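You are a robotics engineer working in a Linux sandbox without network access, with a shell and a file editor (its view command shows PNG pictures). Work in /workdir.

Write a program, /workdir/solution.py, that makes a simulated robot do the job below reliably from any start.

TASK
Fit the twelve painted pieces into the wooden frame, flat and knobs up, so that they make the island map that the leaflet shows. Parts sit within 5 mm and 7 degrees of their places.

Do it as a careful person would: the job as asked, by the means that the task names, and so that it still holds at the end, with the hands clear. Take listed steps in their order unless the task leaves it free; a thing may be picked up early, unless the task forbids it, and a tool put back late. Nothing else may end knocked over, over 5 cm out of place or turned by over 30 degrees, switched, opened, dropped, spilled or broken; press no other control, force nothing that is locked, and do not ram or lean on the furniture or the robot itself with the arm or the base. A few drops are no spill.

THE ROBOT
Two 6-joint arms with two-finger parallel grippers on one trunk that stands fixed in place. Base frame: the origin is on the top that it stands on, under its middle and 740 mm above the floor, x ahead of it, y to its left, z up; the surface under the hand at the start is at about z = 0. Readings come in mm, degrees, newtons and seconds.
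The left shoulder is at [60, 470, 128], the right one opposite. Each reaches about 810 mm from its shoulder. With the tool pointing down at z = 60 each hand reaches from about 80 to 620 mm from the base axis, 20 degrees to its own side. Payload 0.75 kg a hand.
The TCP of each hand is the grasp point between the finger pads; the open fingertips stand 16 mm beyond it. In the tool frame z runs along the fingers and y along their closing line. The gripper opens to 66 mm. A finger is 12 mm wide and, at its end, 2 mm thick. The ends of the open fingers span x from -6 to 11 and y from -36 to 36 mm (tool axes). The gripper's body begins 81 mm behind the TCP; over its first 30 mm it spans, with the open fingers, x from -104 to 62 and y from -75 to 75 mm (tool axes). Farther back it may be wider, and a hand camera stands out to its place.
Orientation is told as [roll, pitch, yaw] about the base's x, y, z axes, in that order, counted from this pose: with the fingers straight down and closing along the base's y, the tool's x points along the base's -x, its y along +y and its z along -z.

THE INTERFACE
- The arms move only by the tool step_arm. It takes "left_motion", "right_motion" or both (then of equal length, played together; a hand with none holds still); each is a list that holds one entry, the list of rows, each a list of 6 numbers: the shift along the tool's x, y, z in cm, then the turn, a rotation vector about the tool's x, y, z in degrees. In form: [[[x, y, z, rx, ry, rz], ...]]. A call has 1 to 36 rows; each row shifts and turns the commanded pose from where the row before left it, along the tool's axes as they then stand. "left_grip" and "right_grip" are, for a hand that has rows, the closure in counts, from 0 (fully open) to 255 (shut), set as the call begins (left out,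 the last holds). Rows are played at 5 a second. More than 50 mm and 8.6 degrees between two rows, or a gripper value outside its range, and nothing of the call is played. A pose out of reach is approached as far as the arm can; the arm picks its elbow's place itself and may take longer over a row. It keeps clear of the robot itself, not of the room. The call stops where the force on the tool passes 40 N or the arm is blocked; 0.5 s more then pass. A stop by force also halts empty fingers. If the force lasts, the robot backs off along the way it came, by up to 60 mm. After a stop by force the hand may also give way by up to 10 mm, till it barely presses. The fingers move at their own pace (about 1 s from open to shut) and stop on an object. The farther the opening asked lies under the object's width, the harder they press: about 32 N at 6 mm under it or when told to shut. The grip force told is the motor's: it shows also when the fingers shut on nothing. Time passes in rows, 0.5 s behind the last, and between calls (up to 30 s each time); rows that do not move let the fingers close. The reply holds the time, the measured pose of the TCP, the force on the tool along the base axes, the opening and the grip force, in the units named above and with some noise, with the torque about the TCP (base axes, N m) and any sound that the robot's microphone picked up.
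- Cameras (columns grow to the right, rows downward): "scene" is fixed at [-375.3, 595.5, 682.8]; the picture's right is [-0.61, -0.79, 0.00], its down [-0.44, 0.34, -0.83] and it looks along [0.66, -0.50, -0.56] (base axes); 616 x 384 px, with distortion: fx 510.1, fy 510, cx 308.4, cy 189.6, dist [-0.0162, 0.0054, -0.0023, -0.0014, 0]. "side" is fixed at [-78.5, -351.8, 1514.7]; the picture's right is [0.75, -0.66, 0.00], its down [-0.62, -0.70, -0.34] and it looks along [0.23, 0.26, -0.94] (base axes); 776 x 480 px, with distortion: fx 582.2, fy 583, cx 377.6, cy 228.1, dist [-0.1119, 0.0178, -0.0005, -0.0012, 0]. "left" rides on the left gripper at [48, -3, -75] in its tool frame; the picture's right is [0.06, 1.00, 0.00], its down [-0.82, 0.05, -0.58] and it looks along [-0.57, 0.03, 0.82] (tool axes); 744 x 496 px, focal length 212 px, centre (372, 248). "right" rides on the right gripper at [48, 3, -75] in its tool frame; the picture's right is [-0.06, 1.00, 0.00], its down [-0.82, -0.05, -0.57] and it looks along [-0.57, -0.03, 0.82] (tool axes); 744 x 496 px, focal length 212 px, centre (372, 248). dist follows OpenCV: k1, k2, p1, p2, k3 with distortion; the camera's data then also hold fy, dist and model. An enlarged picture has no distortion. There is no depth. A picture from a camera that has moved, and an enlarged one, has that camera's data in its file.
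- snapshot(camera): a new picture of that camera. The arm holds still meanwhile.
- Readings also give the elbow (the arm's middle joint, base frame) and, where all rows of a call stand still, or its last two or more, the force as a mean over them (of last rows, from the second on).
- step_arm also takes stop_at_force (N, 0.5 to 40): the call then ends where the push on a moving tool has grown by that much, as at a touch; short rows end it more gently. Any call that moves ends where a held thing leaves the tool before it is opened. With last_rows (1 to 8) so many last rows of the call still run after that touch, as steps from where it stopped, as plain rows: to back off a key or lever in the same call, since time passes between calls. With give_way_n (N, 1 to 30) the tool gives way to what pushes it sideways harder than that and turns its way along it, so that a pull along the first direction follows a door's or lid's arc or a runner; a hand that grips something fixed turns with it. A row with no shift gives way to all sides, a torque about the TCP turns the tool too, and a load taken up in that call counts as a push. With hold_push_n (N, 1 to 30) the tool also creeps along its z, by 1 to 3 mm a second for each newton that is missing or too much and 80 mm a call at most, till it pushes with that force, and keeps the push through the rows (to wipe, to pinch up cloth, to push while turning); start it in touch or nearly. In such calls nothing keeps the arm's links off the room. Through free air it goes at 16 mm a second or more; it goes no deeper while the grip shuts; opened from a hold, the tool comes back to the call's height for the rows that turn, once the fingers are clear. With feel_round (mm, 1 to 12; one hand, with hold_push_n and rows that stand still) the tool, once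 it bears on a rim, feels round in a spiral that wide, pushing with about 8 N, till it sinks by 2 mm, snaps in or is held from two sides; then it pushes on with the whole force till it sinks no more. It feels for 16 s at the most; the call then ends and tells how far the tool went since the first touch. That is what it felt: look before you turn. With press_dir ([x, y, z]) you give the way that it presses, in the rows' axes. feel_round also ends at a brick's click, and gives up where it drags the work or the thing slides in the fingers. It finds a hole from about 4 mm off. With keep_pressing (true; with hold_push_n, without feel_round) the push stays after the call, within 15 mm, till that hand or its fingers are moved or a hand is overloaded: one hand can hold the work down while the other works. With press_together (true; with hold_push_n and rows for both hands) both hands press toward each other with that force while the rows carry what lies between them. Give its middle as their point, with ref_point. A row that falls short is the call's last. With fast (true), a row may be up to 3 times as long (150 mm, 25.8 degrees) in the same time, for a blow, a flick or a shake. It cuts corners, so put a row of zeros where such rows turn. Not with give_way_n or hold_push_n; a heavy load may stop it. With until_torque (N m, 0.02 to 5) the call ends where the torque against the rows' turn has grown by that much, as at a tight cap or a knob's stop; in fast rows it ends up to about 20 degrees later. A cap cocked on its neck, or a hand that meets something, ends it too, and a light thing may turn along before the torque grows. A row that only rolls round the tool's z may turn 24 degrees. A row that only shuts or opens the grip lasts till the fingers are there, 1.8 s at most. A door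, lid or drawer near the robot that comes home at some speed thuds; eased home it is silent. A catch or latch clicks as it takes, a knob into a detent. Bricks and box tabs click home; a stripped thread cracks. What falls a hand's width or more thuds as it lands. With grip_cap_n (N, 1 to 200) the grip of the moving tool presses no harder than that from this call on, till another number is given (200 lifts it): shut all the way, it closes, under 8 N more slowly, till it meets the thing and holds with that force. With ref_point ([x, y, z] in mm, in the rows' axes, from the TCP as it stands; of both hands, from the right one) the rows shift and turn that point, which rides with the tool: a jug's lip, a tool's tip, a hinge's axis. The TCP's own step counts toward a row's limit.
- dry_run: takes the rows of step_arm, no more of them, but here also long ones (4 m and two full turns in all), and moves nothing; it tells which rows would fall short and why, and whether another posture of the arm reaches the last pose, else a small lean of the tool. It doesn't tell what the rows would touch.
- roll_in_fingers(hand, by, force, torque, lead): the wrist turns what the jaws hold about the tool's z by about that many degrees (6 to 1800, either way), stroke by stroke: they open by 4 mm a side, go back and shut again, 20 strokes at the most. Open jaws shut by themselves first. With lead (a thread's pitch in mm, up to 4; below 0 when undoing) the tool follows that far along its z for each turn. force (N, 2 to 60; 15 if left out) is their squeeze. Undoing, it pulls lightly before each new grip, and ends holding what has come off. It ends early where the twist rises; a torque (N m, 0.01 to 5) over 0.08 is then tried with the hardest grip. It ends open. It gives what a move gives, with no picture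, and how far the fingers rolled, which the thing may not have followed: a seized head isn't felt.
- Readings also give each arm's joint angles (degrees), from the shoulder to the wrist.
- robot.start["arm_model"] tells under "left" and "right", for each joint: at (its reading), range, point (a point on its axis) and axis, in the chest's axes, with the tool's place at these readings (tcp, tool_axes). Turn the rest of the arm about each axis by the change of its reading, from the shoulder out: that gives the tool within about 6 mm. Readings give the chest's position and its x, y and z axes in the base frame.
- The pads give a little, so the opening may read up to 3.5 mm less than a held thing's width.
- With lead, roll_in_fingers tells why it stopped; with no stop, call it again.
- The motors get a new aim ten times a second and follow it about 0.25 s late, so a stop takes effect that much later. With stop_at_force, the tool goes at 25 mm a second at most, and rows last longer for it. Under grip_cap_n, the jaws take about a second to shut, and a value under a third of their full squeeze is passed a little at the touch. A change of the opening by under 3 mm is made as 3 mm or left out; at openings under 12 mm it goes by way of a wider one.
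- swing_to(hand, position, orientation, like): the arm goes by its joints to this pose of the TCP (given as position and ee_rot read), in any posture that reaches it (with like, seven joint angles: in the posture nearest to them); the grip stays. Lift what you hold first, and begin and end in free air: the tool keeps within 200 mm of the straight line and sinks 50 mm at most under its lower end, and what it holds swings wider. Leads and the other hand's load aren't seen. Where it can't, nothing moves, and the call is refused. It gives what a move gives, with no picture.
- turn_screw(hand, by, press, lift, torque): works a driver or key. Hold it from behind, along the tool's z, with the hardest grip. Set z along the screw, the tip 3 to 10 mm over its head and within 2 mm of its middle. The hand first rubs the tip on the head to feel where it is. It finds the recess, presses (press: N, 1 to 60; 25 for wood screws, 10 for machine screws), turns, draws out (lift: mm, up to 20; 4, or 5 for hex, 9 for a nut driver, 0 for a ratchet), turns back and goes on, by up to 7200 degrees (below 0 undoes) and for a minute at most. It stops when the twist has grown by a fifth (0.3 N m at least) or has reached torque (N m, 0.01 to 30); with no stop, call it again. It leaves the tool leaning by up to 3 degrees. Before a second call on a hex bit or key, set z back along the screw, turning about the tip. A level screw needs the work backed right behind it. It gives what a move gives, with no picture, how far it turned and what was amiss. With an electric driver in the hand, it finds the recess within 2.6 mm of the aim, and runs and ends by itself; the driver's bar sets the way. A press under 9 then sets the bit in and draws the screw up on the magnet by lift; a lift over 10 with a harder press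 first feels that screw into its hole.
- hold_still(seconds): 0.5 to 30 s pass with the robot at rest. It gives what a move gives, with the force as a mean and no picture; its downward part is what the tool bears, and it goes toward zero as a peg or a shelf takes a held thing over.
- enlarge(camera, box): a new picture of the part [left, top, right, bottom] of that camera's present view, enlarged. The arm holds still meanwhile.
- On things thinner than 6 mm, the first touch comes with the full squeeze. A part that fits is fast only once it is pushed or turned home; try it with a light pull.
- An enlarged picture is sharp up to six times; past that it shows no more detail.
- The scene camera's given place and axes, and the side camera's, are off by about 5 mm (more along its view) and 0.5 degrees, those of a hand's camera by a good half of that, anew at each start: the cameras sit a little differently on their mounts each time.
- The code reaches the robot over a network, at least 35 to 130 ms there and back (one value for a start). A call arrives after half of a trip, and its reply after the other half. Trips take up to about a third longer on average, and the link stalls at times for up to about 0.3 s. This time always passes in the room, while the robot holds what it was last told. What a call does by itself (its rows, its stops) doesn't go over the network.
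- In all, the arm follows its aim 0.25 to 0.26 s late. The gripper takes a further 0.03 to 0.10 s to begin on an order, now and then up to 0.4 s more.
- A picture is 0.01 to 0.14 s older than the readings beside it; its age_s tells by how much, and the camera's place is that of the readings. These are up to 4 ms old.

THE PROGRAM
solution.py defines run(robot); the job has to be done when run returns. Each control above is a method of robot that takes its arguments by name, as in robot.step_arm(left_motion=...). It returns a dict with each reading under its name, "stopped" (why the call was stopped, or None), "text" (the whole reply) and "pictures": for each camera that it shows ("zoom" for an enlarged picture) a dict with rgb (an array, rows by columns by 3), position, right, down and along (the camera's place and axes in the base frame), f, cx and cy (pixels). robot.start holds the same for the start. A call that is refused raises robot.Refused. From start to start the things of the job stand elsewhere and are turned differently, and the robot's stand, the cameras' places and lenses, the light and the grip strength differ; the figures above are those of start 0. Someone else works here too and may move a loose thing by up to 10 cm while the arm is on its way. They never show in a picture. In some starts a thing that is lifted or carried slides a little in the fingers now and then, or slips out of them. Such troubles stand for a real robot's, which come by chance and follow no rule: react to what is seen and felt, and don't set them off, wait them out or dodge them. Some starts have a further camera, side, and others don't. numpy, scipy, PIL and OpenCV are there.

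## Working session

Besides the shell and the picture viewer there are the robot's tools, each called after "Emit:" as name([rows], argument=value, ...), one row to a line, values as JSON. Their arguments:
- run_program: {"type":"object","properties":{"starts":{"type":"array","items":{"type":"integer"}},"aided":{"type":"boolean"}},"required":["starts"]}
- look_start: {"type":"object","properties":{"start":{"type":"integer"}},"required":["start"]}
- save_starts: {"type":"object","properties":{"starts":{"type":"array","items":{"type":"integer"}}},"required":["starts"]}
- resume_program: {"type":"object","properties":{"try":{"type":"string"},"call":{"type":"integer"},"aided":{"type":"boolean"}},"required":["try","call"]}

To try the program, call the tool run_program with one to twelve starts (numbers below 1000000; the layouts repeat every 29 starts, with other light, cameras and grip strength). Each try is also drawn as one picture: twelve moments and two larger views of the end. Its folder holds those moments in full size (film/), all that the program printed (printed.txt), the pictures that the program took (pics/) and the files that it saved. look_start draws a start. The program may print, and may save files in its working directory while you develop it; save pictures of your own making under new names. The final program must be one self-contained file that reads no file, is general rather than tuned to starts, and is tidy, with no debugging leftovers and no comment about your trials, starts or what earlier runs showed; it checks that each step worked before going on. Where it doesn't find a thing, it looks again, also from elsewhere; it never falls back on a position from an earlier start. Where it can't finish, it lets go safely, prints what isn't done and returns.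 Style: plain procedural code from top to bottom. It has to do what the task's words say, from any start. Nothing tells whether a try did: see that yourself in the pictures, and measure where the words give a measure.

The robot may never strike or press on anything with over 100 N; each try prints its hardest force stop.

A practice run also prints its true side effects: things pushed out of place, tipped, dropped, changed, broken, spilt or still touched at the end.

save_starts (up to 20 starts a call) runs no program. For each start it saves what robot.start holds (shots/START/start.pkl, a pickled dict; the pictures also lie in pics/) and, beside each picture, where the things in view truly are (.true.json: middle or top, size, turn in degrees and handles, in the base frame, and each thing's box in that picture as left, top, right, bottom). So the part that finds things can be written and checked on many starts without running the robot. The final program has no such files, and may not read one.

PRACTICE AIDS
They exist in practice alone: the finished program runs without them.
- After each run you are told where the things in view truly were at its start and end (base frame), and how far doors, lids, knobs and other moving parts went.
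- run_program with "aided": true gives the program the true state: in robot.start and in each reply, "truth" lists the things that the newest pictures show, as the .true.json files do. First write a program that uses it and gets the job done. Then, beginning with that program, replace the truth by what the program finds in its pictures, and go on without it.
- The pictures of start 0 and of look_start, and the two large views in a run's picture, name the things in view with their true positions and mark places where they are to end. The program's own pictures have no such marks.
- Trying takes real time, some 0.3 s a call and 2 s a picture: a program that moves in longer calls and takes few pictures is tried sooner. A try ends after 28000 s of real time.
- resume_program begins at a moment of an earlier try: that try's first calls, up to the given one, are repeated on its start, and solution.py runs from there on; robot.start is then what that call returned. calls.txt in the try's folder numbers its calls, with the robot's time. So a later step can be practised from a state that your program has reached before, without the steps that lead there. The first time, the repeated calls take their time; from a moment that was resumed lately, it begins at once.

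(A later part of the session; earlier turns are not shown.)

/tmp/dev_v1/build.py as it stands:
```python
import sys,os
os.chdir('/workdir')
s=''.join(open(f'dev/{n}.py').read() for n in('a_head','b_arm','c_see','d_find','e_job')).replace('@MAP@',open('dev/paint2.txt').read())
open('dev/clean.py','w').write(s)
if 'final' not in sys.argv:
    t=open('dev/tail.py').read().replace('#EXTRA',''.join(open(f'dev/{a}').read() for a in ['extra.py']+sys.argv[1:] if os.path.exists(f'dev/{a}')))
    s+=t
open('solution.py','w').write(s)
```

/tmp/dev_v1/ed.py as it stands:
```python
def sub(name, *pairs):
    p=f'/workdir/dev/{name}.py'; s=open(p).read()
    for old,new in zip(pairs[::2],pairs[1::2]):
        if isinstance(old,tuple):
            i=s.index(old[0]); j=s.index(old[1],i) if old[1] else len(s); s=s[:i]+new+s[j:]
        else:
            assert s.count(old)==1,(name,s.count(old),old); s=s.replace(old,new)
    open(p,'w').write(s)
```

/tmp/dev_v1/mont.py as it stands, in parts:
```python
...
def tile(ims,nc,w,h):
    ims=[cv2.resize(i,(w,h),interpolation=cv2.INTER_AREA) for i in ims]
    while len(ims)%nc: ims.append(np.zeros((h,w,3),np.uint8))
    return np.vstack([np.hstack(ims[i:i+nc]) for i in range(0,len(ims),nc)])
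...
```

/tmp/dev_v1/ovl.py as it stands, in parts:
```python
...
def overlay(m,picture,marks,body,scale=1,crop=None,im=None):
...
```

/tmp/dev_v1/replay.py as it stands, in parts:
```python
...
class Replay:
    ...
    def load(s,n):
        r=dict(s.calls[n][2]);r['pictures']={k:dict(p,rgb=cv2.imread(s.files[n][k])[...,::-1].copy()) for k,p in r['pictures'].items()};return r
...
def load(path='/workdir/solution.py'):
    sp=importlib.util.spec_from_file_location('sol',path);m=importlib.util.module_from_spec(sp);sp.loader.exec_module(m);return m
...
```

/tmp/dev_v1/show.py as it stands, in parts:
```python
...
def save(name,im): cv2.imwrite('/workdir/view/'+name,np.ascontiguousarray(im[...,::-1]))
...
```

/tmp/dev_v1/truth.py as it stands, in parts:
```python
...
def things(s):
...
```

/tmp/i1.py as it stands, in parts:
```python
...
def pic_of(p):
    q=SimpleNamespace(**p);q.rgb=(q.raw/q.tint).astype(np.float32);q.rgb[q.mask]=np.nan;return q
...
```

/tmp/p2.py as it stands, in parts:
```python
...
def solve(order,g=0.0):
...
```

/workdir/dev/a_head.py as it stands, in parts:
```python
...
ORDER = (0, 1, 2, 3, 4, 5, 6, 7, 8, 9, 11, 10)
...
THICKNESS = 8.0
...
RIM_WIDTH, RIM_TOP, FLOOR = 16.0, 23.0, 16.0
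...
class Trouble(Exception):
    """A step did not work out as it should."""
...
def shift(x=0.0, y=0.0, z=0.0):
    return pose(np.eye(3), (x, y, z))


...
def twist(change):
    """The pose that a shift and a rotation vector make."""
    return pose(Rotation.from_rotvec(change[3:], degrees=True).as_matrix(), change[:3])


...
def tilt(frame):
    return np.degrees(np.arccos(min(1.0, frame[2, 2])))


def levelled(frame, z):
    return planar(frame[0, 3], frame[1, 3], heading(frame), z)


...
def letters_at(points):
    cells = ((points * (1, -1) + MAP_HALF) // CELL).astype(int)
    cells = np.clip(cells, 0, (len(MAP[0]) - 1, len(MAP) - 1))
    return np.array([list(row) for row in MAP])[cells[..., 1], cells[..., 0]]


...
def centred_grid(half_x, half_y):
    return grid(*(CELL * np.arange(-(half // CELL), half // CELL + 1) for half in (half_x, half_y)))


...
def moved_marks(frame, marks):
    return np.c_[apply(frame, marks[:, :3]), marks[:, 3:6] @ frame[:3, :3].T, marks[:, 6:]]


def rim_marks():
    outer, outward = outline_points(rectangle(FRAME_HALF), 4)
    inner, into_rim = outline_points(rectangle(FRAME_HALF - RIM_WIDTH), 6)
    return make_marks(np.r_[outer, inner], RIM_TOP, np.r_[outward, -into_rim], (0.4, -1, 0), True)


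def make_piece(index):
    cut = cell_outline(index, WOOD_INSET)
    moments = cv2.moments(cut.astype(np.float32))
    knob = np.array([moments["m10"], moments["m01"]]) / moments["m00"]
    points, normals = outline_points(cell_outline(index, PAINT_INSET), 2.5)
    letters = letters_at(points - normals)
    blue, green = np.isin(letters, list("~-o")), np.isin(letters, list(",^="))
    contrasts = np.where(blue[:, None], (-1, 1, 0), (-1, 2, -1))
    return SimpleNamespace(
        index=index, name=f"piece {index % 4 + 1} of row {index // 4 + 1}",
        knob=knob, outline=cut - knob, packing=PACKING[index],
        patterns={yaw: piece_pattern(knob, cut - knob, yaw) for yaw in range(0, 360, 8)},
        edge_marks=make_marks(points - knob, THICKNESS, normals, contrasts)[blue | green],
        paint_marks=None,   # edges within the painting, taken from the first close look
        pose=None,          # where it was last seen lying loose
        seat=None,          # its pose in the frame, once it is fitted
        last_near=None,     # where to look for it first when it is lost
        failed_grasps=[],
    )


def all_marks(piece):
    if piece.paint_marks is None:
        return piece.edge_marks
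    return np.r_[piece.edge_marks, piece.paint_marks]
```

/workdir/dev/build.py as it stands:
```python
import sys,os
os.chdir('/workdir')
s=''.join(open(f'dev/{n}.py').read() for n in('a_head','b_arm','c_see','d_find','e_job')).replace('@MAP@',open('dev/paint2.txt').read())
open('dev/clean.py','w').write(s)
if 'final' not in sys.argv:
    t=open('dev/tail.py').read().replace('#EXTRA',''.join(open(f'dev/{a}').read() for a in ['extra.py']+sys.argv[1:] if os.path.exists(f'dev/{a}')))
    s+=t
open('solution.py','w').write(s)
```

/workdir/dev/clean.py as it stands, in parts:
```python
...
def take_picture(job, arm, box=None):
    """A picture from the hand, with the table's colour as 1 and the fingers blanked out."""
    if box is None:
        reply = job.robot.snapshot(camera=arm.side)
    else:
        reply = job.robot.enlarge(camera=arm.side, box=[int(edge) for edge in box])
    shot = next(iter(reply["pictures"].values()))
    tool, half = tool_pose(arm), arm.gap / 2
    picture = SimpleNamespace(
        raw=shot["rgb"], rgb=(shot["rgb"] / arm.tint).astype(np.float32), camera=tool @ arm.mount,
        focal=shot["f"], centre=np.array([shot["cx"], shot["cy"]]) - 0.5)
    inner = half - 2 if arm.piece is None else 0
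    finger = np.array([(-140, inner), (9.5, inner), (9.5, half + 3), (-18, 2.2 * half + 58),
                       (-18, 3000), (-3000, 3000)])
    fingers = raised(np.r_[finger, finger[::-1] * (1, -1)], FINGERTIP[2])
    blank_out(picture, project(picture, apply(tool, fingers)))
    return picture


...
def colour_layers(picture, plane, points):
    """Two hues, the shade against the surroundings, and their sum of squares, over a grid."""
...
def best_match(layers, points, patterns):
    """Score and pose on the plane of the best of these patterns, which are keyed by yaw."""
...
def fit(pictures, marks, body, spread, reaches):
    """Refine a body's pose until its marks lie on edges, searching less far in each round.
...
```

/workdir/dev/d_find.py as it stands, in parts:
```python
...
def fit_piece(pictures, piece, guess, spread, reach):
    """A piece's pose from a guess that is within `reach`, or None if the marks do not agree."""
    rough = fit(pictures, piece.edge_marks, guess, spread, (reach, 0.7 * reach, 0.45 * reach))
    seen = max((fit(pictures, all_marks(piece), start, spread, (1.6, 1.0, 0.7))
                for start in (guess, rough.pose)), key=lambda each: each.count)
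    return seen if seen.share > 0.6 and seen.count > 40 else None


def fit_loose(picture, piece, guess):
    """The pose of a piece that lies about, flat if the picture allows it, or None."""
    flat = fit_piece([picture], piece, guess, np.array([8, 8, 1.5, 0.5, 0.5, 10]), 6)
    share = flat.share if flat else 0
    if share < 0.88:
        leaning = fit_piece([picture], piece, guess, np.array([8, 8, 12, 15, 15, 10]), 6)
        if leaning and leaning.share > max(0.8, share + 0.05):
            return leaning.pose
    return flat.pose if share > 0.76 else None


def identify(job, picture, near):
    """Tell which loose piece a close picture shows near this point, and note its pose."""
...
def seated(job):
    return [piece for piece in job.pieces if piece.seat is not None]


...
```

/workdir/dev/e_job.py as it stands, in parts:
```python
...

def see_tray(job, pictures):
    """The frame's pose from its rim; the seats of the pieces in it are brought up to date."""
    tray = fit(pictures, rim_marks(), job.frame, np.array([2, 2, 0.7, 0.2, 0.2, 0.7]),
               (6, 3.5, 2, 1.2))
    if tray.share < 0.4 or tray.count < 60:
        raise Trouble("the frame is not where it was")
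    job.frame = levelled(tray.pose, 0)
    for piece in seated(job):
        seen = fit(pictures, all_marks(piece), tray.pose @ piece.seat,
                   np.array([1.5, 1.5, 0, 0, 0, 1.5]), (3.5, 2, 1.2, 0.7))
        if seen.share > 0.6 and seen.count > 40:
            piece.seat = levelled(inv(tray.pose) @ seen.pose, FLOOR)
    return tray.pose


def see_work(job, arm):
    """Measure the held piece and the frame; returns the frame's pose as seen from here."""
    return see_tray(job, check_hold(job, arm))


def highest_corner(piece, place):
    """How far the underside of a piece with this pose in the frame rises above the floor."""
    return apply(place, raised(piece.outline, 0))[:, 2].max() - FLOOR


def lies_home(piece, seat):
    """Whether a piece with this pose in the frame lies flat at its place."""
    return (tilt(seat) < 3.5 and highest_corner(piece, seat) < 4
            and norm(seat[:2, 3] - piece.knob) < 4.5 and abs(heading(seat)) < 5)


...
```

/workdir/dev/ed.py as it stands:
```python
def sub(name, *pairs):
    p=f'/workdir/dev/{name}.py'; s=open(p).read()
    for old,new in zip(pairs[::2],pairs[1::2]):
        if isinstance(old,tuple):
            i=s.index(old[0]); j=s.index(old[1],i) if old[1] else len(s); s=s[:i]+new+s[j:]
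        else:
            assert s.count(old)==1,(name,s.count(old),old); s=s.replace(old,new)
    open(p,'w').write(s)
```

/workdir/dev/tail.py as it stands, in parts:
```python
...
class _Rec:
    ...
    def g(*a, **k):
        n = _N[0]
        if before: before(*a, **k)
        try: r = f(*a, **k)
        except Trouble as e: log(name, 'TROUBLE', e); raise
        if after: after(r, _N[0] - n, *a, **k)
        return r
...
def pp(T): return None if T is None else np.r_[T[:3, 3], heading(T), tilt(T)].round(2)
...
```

View /workdir/view/a.png

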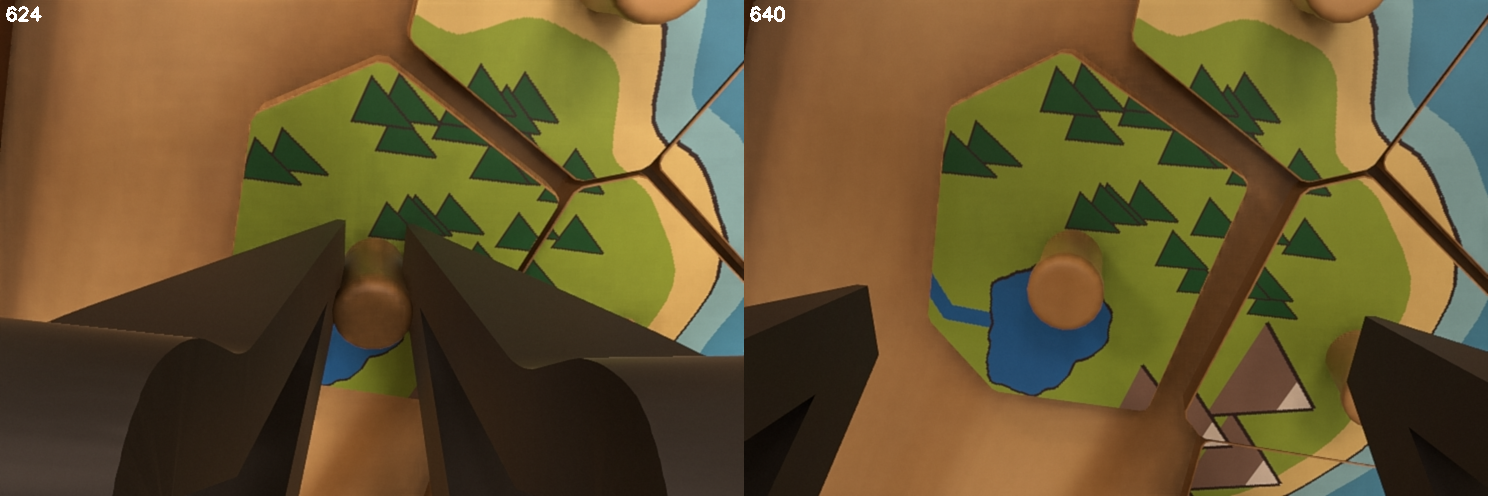

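```bash
cd /workdir && awk '/=== plan 3 right/{f=1} /=== plan 4/{f=0} f' runs/019_start1/verbose.txt | grep -v -E "fit_piece|hold" | tail -n 11 | cut -c1-150; echo; awk '/=== plan 6 left/{f=1} /=== plan 8/{f=0} f' runs/019_start6/verbose.txt | grep -v -E "fit_piece|hold|DRY" | grep -v "^.* tray \[3" | sed -n '11,50p' | cut -c1-220
```

```text
[383 287s] piece in tray [-2.75 -3.11 16.38 -0.08  0.93]
[383 287s] entry [-1.4 -5.   0.   0.   0. ] 2.31
[384 288s] sink 1 0.59 [-4.4, -3.3, 0.1]
[387 289s] tray [351.47 -60.81  -0.04 -89.85   0.08]
[387 289s] piece in tray [-0.99 -4.62  4.01  0.01  0.37]
[387 289s] dipped 11
[393 292s] settle False 6 0.35 [-0.38  0.12  0.    0.21 -0.35 -0.11] -1.15
[395 293s] sink 2 0.57 [-4.2, -3.0, 2.8]
[401 296s] tray [352.44 -61.44  -0.06 -89.74   0.06]
[401 296s] lies_home 3 True [-1.71  0.89  0.01 -0.14  0.31] packed [0.9 0.9]
[401 296s] seats [(0, [-0.5, 0.9, -0.3]), (1, [-1.5, 0.6, -0.0]), (2, [-2.0, 0.3, 0.2]), (3, [-1.7, 0.9, -0.1])]

[577 384s] piece in tray [ 3.91 -4.36 14.94  0.22  0.46]
[577 385s] entry [ 2.8 -5.   0.   0.   0. ] 1.52
[580 386s] sink 3 0.66 [-1.7, 2.9, 1.4]
[583 388s] piece in tray [ 2.93 -5.02  4.06  0.19  0.53]
[583 388s] dipped 16
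[585 389s] settle True 2 0.35 [ 0.23  0.25  0.    0.07 -0.24  0.09] 0.09
[586 389s] sink 1 0.63 [-4.9, 7.3, 0.5]
[592 392s] lies_home 6 True [-0.66  1.2   0.35 -0.16  1.15] packed [-0.8  2.2]
[592 392s] seats [(0, [0.9, 0.8, 0.1]), (1, [-0.0, 0.9, -0.1]), (2, [-0.8, 0.9, -0.0]), (3, [0.4, 0.9, 0.0]), (4, [-0.3, 1.7, -0.0]), (5, [0.2, 1.0, 0.0]), (6, [-0.5, 1.4, 0.1])]
[595 393s] === plan 7 right (12, 0) bend 74 None
[600 396s] fit_loose 7 [ 380.85 -466.35   -0.76   82.7     0.15]
[600 396s] paint marks 180 134
[602 396s] settle True 1 1.0 [-0.08  0.14  0.   -0.02 -0.02 -0.21] 0.45
[604 397s] sink 2 -0.21 [-1.7, 1.6, 2.1]
[614 405s] piece in tray [-0.21 -2.06 44.63  0.24  0.41]
[614 405s] entry [-1.2 -5.   0.   0.   0. ] 2.12
[618 407s] piece in tray [-0.78 -5.54 17.26 -0.11  0.24]
[618 408s] entry [-1.2 -5.   0.   0.   0. ] 1.97
[620 409s] settle True 2 0.69 [ 0.01 -0.32  0.    0.62 -0.32  0.09] 0.73
[623 410s] piece in tray [ 0.66 -3.51 14.   -0.03  0.08]
[623 411s] entry [ 0.2 -5.   0.   0.   0. ] 0.59
[625 412s] settle True 2 0.25 [ 0.11 -0.22  0.    0.59 -0.28  0.04] 1.91
[628 413s] piece in tray [ 0.63 -4.27 14.58 -0.05  0.19]
[628 414s] entry [ 1.  -4.8  0.   0.   0. ] -0.08
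[652 424s] settle True 24 0.25 [-0.05  0.04  0.   -0.34  0.28 -0.1 ] 0.98
[655 426s] piece in tray [ 1.56 -3.82 14.48  0.1   1.27]
[655 426s] entry [ 2. -5.  0.  0.  0.] -1.08
[680 437s] settle True 25 0.25 [ 0.13  0.04  0.   -0.24  0.04 -0.1 ] 0.75
[683 439s] piece in tray [ 2.17 -4.92 13.64  0.1   0.96]
[683 440s] entry [ 2.6 -5.   0.   0.   0. ] -1.74
[701 449s] settle True 18 0.25 [-0.01 -0.13  0.   -0.24  0.15  0.01] 1.36
[704 450s] piece in tray [ 1.81 -3.9  14.61  0.07  1.14]
[704 451s] entry [ 3.  -4.8  0.   0.   0. ] -2.08
[708 453s] sink 4 2.99 [-3.3, -3.4, 10.9]
[711 455s] piece in tray [ 1.12 -4.05  6.66 -0.12  1.58]
[711 455s] CAUGHT 96
[711 456s] entry [ 2.2 -5.   0.   0.   0. ] -1.28
[715 458s] piece in tray [11.78 -4.41 16.48 -0.37  1.04]
[715 459s] entry [ 4.6 -5.   0.   0.   0. ] -3.77
[722 462s] settle True 7 0.25 [-0.16  0.06  0.   -0.04  0.06 -0.23] -0.16
```

```bash
cd /workdir && cat dev/trays.py && grep -E "^\[(61[4-9]|62[0-9]|655|683|704|711|715) .* tray \[3" runs/019_start6/verbose.txt | cut -c1-100; timeout 570 python3 dev/trays.py runs/019_start6 716
```

```text
import sys,copy;sys.path.insert(0,'/workdir/dev')
from ovl import *
run=sys.argv[1];m=load(run+'/solution.py');rec=[]
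def before(job,pics):
    rec.append(dict(n=m._N[0],pics=[dict(vars(p),raw=p.raw,rgb=None,mask=np.isnan(p.rgb[...,0]),tint=np.nanmedian(p.raw/p.rgb,axis=(0,1))) for p in pics],frame=job.frame,seats=[p.seat for p in job.pieces],paint=[p.paint_marks for p in job.pieces]))
def after(r,n,job,pics): rec[-1]['tray']=r
m._wrap('see_tray',after,before)
replay(run,int(sys.argv[2]) if len(sys.argv)>2 else None,m)
pickle.dump(rec,open('/tmp/tray_'+os.path.basename(run)+'.pkl','wb'));print(len(rec))
[614 405s] tray [355.36 -10.03  -0.05 -89.48   0.03]
[618 407s] tray [355.32  -9.65   0.01 -89.46   0.  ]
[623 410s] tray [355.15  -6.85  -0.13 -89.53   0.04]
[628 413s] tray [355.1   -5.2    0.05 -89.51   0.02]
[655 426s] tray [354.94  -2.99  -0.02 -89.47   0.05]
[683 439s] tray [355.32  -1.79   0.06 -89.42   0.02]
[704 450s] tray [355.27  -1.2    0.06 -89.48   0.02]
[711 455s] tray [354.93  -1.2   -0.12 -89.41   0.03]
[715 458s] tray [354.92  -0.34   0.1  -89.43   0.02]
replay ended 717 step_arm
44/workdir/dev/trays.py:5: RuntimeWarning: invalid value encountered in divide
  rec.append(dict(n=m._N[0],pics=[dict(vars(p),raw=p.raw,rgb=None,mask=np.isnan(p.rgb[...,0]),tint=np.nanmedian(p.raw/p.rgb,axis=(0,1))) for p in pics],frame=job.frame,seats=[p.seat for p in job.pieces],paint=[p.paint_marks for p in job.pieces]))
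```

```bash
cd /workdir && cat > /tmp/t2.py <<'EOF'
import sys,copy,warnings;sys.path.insert(0,'/workdir/dev');warnings.simplefilter('ignore')
from ovl import *
m=load();globals().update({k:v for k,v in vars(m).items() if not k.startswith('_') and k not in('run',)})
P=[make_piece(i) for i in ORDER];ims=[]
def pics_of(r):
    out=[]
    for p in r['pics']:
        q=SimpleNamespace(**p);q.rgb=(q.raw/q.tint).astype(np.float32);q.rgb[q.mask]=np.nan;out.append(q)
    return out
if __name__=='__main__':
  R=pickle.load(open(f'/tmp/tray_{sys.argv[1]}.pkl','rb'))
  for n in map(int,sys.argv[2:]):
    r=[r for r in R if r['n']==n][0]
    for p,pm in zip(P,r['paint']): p.paint_marks=pm
    marks=np.vstack([rim_marks()]+[moved_marks(s,all_marks(p)) for p,s in zip(P,r['seats']) if s is not None])
    for pic in pics_of(r): ims.append(overlay(m,pic,marks,r['tray']))
  save('a.png',tile(ims,2))
EOF
python3 /tmp/t2.py 019_start6 618 628
```

```text
(no output)
```

View /workdir/view/a.png

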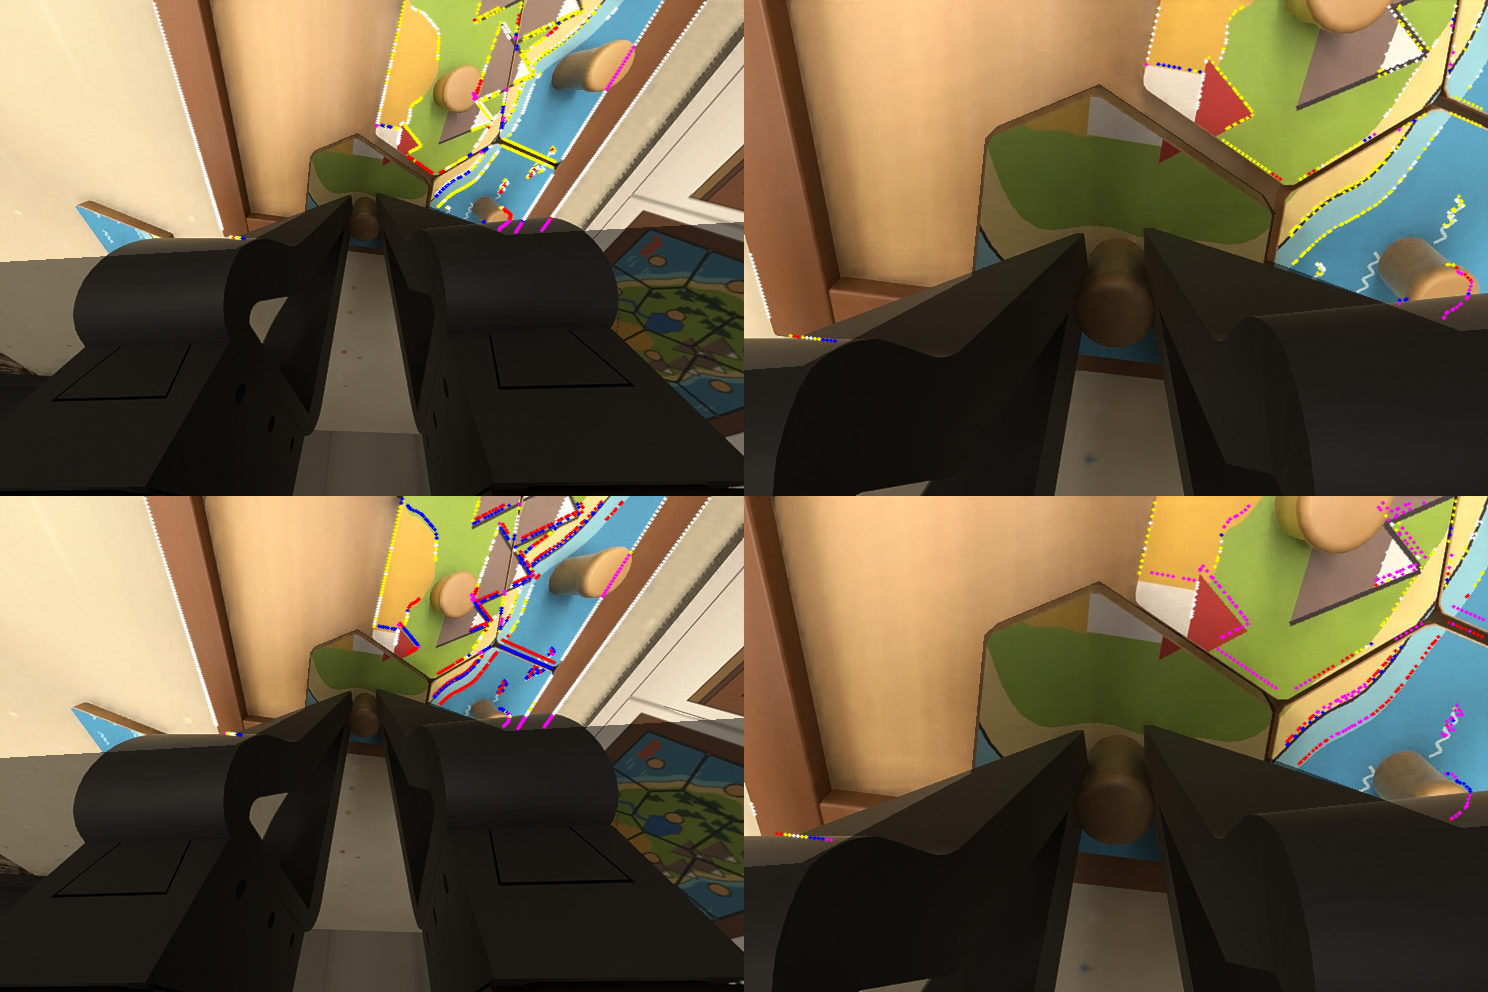

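```bash
cd /workdir && cat > /tmp/e3.py <<'EOF'
import sys;sys.path.insert(0,'/workdir/dev')
from ed import sub
sub('c_see','''(9.5, half + 3), (-18, 2.2 * half + 58),
                       (-18, 3000), (-3000, 3000)])''','''(9.5, half + 3), (-13, 2.2 * half + 58),
                       (-13, 3000), (-3000, 3000)])''')
sub('e_job',
('def see_tray','def see_work'),
'''def see_tray(job, pictures):
    """The frame's pose; the seats of the pieces in it are brought up to date. In a direction
    in which little of the rim shows, the pieces tell where the frame is."""
    rim = fit(pictures, rim_marks(), job.frame, np.array([2, 2, 0.7, 0.2, 0.2, 0.7]),
              (6, 3.5, 2, 1.2))
    if rim.share < 0.4 or rim.count < 60:
        raise Trouble("the frame is not where it was")
    tray, found = rim.pose, []
    for piece in seated(job):
        seen = fit(pictures, all_marks(piece), tray @ piece.seat,
                   np.array([1.5, 1.5, 0, 0, 0, 1.5]), (3.5, 2, 1.2, 0.7))
        if seen.share > 0.6 and seen.count > 40:
            found.append((piece, seen.pose))
    if found:
        drifts = [(inv(tray) @ place - piece.seat)[:2, 3] for piece, place in found]
        doubt = np.diag(rim.covariance)[:2]
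        tray = tray @ shift(*np.median(drifts, axis=0) * doubt / (doubt + 0.05))
    for piece, place in found:
        piece.seat = levelled(inv(tray) @ place, FLOOR)
    job.frame = levelled(tray, 0)
    return tray


''',
'tilt(seat) < 3.5 and highest_corner(piece, seat) < 4','tilt(seat) < 4.5 and highest_corner(piece, seat) < 4.5')
sub('d_find',
'''        if leaning and leaning.share > max(0.8, share + 0.05):
            return leaning.pose''',
'''        if leaning and leaning.share > max(0.8, share + 0.05):
            if not flat or tilt(leaning.pose) > 4.5:
                return leaning.pose''')
sub('a_head',
'''    letters = letters_at(points - normals)
    blue, green = np.isin(letters, list("~-o")), np.isin(letters, list(",^="))
''','''    letters = letters_at(np.array([points - 1.5 * normals, points + 1.5 * normals]))
    blue, green = (np.isin(letters, list(kinds)).all(axis=0) for kinds in ("~-o", ",^="))
''')
EOF
python3 /tmp/e3.py && python3 dev/build.py && cat > /tmp/t3.py <<'EOF'
import sys;sys.path.insert(0,'/tmp')
from t2 import *
print([len(p.edge_marks) for p in P])
for r in pickle.load(open('/tmp/tray_019_start6.pkl','rb')):
    rim=fit(pics_of(r), rim_marks(), r['frame'], np.array([2, 2, 0.7, 0.2, 0.2, 0.7]),(6, 3.5, 2, 1.2))
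    print(r['n'],np.sqrt(np.diag(rim.covariance))[:2].round(2),round(rim.share,2),end=' | ')
EOF
python3 /tmp/t3.py; cat > /tmp/i2.py <<'EOF'
import sys;sys.path.insert(0,'/tmp')
from i1 import *
import collections
D=collections.defaultdict(list)
for s in range(1,7):
    _,pcs=truth.things(s)
    for r in pickle.load(open(f'/tmp/loose_015_start{s}.pkl','rb')):
        pic=pic_of(r['pic']);g=r['guess']
        true=min(pcs,key=lambda i:norm(np.array(pcs[i][K][:2])-g[:2,3]))
        if norm(np.array(pcs[true][K][:2])-g[:2,3])>30: continue
        points=centred_grid(75,75)+g[:2,3];layers=colour_layers(pic,shift(z=THICKNESS),points)
        sc,place=best_match(layers,points,P[true].patterns)
        f=fit_piece([pic],P[true],place,np.array([8,8,1.5,.5,.5,10]),6)
        l=fit_piece([pic],P[true],place,np.array([8,8,12,15,15,10]),6)
        D[true].append((f.share if f else 0,f.count if f else 0,tilt(l.pose) if l else 0))
for k in sorted(D): a=np.array(D[k]);print(k,len(a),a.min(0),np.median(a,0),a.max(0))
EOF
echo; python3 /tmp/i2.py
```

```text
[154, 125, 116, 148, 166, 158, 75, 126, 175, 164, 153, 169]
208 [0.19 0.67] 0.97 | 212 [0.23 2.  ] 0.87 | 216 [0.21 2.  ] 0.89 | 220 [0.25 2.  ] 1.0 | 232 [0.16 0.33] 0.97 | 254 [0.31 0.47] 0.95 | 258 [0.36 0.66] 0.97 | 262 [0.37 0.67] 0.97 | 267 [0.4  0.81] 0.99 | 280 [0.3  0.26] 1.0 | 302 [0.41 0.48] 0.91 | 306 [0.49 0.59] 0.99 | 311 [0.5 0.5] 0.98 | 315 [0.55 0.63] 0.98 | 324 [0.4  0.21] 0.99 | 376 [0.23 2.  ] 0.62 | 380 [0.27 2.  ] 0.99 | 386 [0.28 2.  ] 0.99 | 391 [0.4 2. ] 0.99 | 404 [0.21 0.34] 0.98 | 456 [0.27 0.27] 0.98 | 460 [0.39 0.33] 0.96 | 465 [0.39 0.34] 0.96 | 470 [0.45 0.38] 0.99 | 485 [0.16 0.25] 0.98 | 517 [0.33 0.15] 0.97 | 521 [0.56 0.21] 0.96 | 528 [0.65 0.21] 0.95 | 534 [2.   0.23] 0.97 | 545 [0.24 0.22] 1.0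 | 566 [0.36 0.24] 0.99 | 570 [0.61 0.29] 0.93 | 577 [0.67 0.3 ] 0.9 | 583 [1.95 0.33] 0.89 | 592 [0.32 0.24] 0.96 | 614 [0.34 0.23] 0.93 | 618 [0.54 0.28] 0.91 | 623 [0.56 0.29] 0.89 | 628 [0.54 0.29] 0.9 | 655 [0.53 0.3 ] 0.88 | 683 [0.53 0.3 ] 0.9 | 704 [0.53 0.3 ] 0.9 | 711 [2.   0.31] 0.88 | 715 [0.65 0.33] 0.72 | 
0 18 [  0.88 128.     0.04] [  1.  153.    0.3] [  1.   154.     0.61]
1 15 [0. 0. 0.] [  0.98 122.     0.24] [  0.98 123.     2.08]
2 13 [  0.91 104.     0.1 ] [  1.   116.     0.31] [  1.   116.     1.72]
3 14 [ 0.9  79.    0.03] [  1.   136.5    0.26] [  1.  148.    0.6]
4 14 [ 0.85 97.    0.02] [  0.95 156.5    0.14] [  0.99 165.     0.72]
5 6 [  0.86 136.     0.16] [  0.91 143.     0.19] [  0.96 151.     0.25]
6 7 [ 0.96 72.    0.6 ] [ 0.96 72.    0.97] [ 0.97 73.    3.61]
7 6 [ 0.98 64.    0.12] [  1.   124.     0.28] [  1.   126.     0.63]
8 11 [ 0.77 82.    0.07] [  1.   175.     0.22] [  1.   175.     0.48]
9 6 [ 0.85 94.    0.16] [  0.95 127.5    0.36] [  1.   164.     0.44]
10 6 [  0.89 100.     0.15] [  0.93 151.     0.18] [  1.   159.     0.31]
11 7 [  0.97 148.     0.07] [  1.   153.     0.17] [  1.   153.     0.24]
```

```bash
cd /workdir && cat > /tmp/e4.py <<'EOF'
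import sys;sys.path.insert(0,'/workdir/dev')
from ed import sub
sub('e_job',
('        drifts = [(inv(tray)','    for piece, place in found:\n        piece.seat'),
'''        drift = np.median([(inv(tray) @ place - piece.seat)[:2, 3] for piece, place in found], 0)
        middle = np.mean([piece.seat[:3, 3] for piece, _ in found], axis=0) + (0, 0, THICKNESS)
        slopes = np.c_[np.eye(3), np.radians(np.cross(middle, np.eye(3)))][:2]
        doubt = slopes @ rim.covariance @ slopes.T + 0.3 ** 2 * np.eye(2)
        tray = tray @ twist(rim.covariance @ slopes.T @ np.linalg.solve(doubt, drift))
''',
'''    elif seen:
        piece.pose = seen.pose
''','''    elif seen:
        piece.pose = seen.pose
    else:
        identify(job, pictures[1], (tray @ guess)[:3, 3])
''')
EOF
python3 /tmp/e4.py && python3 dev/build.py && cat > /tmp/t3.py <<'EOF'
import sys;sys.path.insert(0,'/tmp')
from t2 import *
R=pickle.load(open('/tmp/tray_019_start6.pkl','rb'));job=SimpleNamespace(pieces=P,frame=None)
for r in R:
    if r['n']<614: continue
    if r['n']==614:
        job.frame=r['frame']
        for p,s,pm in zip(P,r['seats'],r['paint']): p.seat,p.paint_marks=s,pm
    t=see_tray(job,pics_of(r));print(r['n'],pp(t),[(p.seat[:2,3]-p.knob).round(1).tolist() for p in P[2:7] if p.index in(3,6)])
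EOF
python3 /tmp/t3.py
```

```text
614 [355.42 -10.22  -0.07 -89.54   0.05] [[0.5, 1.0], [-0.3, 1.4]]
618 [355.38 -10.    -0.01 -89.53   0.04] [[0.6, 1.1], [-0.2, 1.5]]
623 [355.54  -9.16  -0.3  -90.1    0.25] [[1.1, 1.7], [0.7, 1.6]]
628 [355.16  -9.51   0.05 -89.53   0.01] [[1.1, 1.2], [0.3, 1.6]]
655 [354.96  -9.53  -0.   -89.43   0.05] [[1.1, 1.1], [0.3, 1.6]]
683 [355.38  -9.64   0.07 -89.41   0.02] [[1.1, 1.0], [0.2, 1.5]]
704 [355.34  -9.7    0.07 -89.46   0.02] [[1.1, 1.0], [0.2, 1.5]]
711 [355.03  -8.92  -0.12 -89.4    0.03] [[1.6, 1.0], [-0.4, 1.9]]
715 [354.9   -9.67   0.17 -89.22   0.09] [[1.4, 0.9], [2.6, 0.4]]
```

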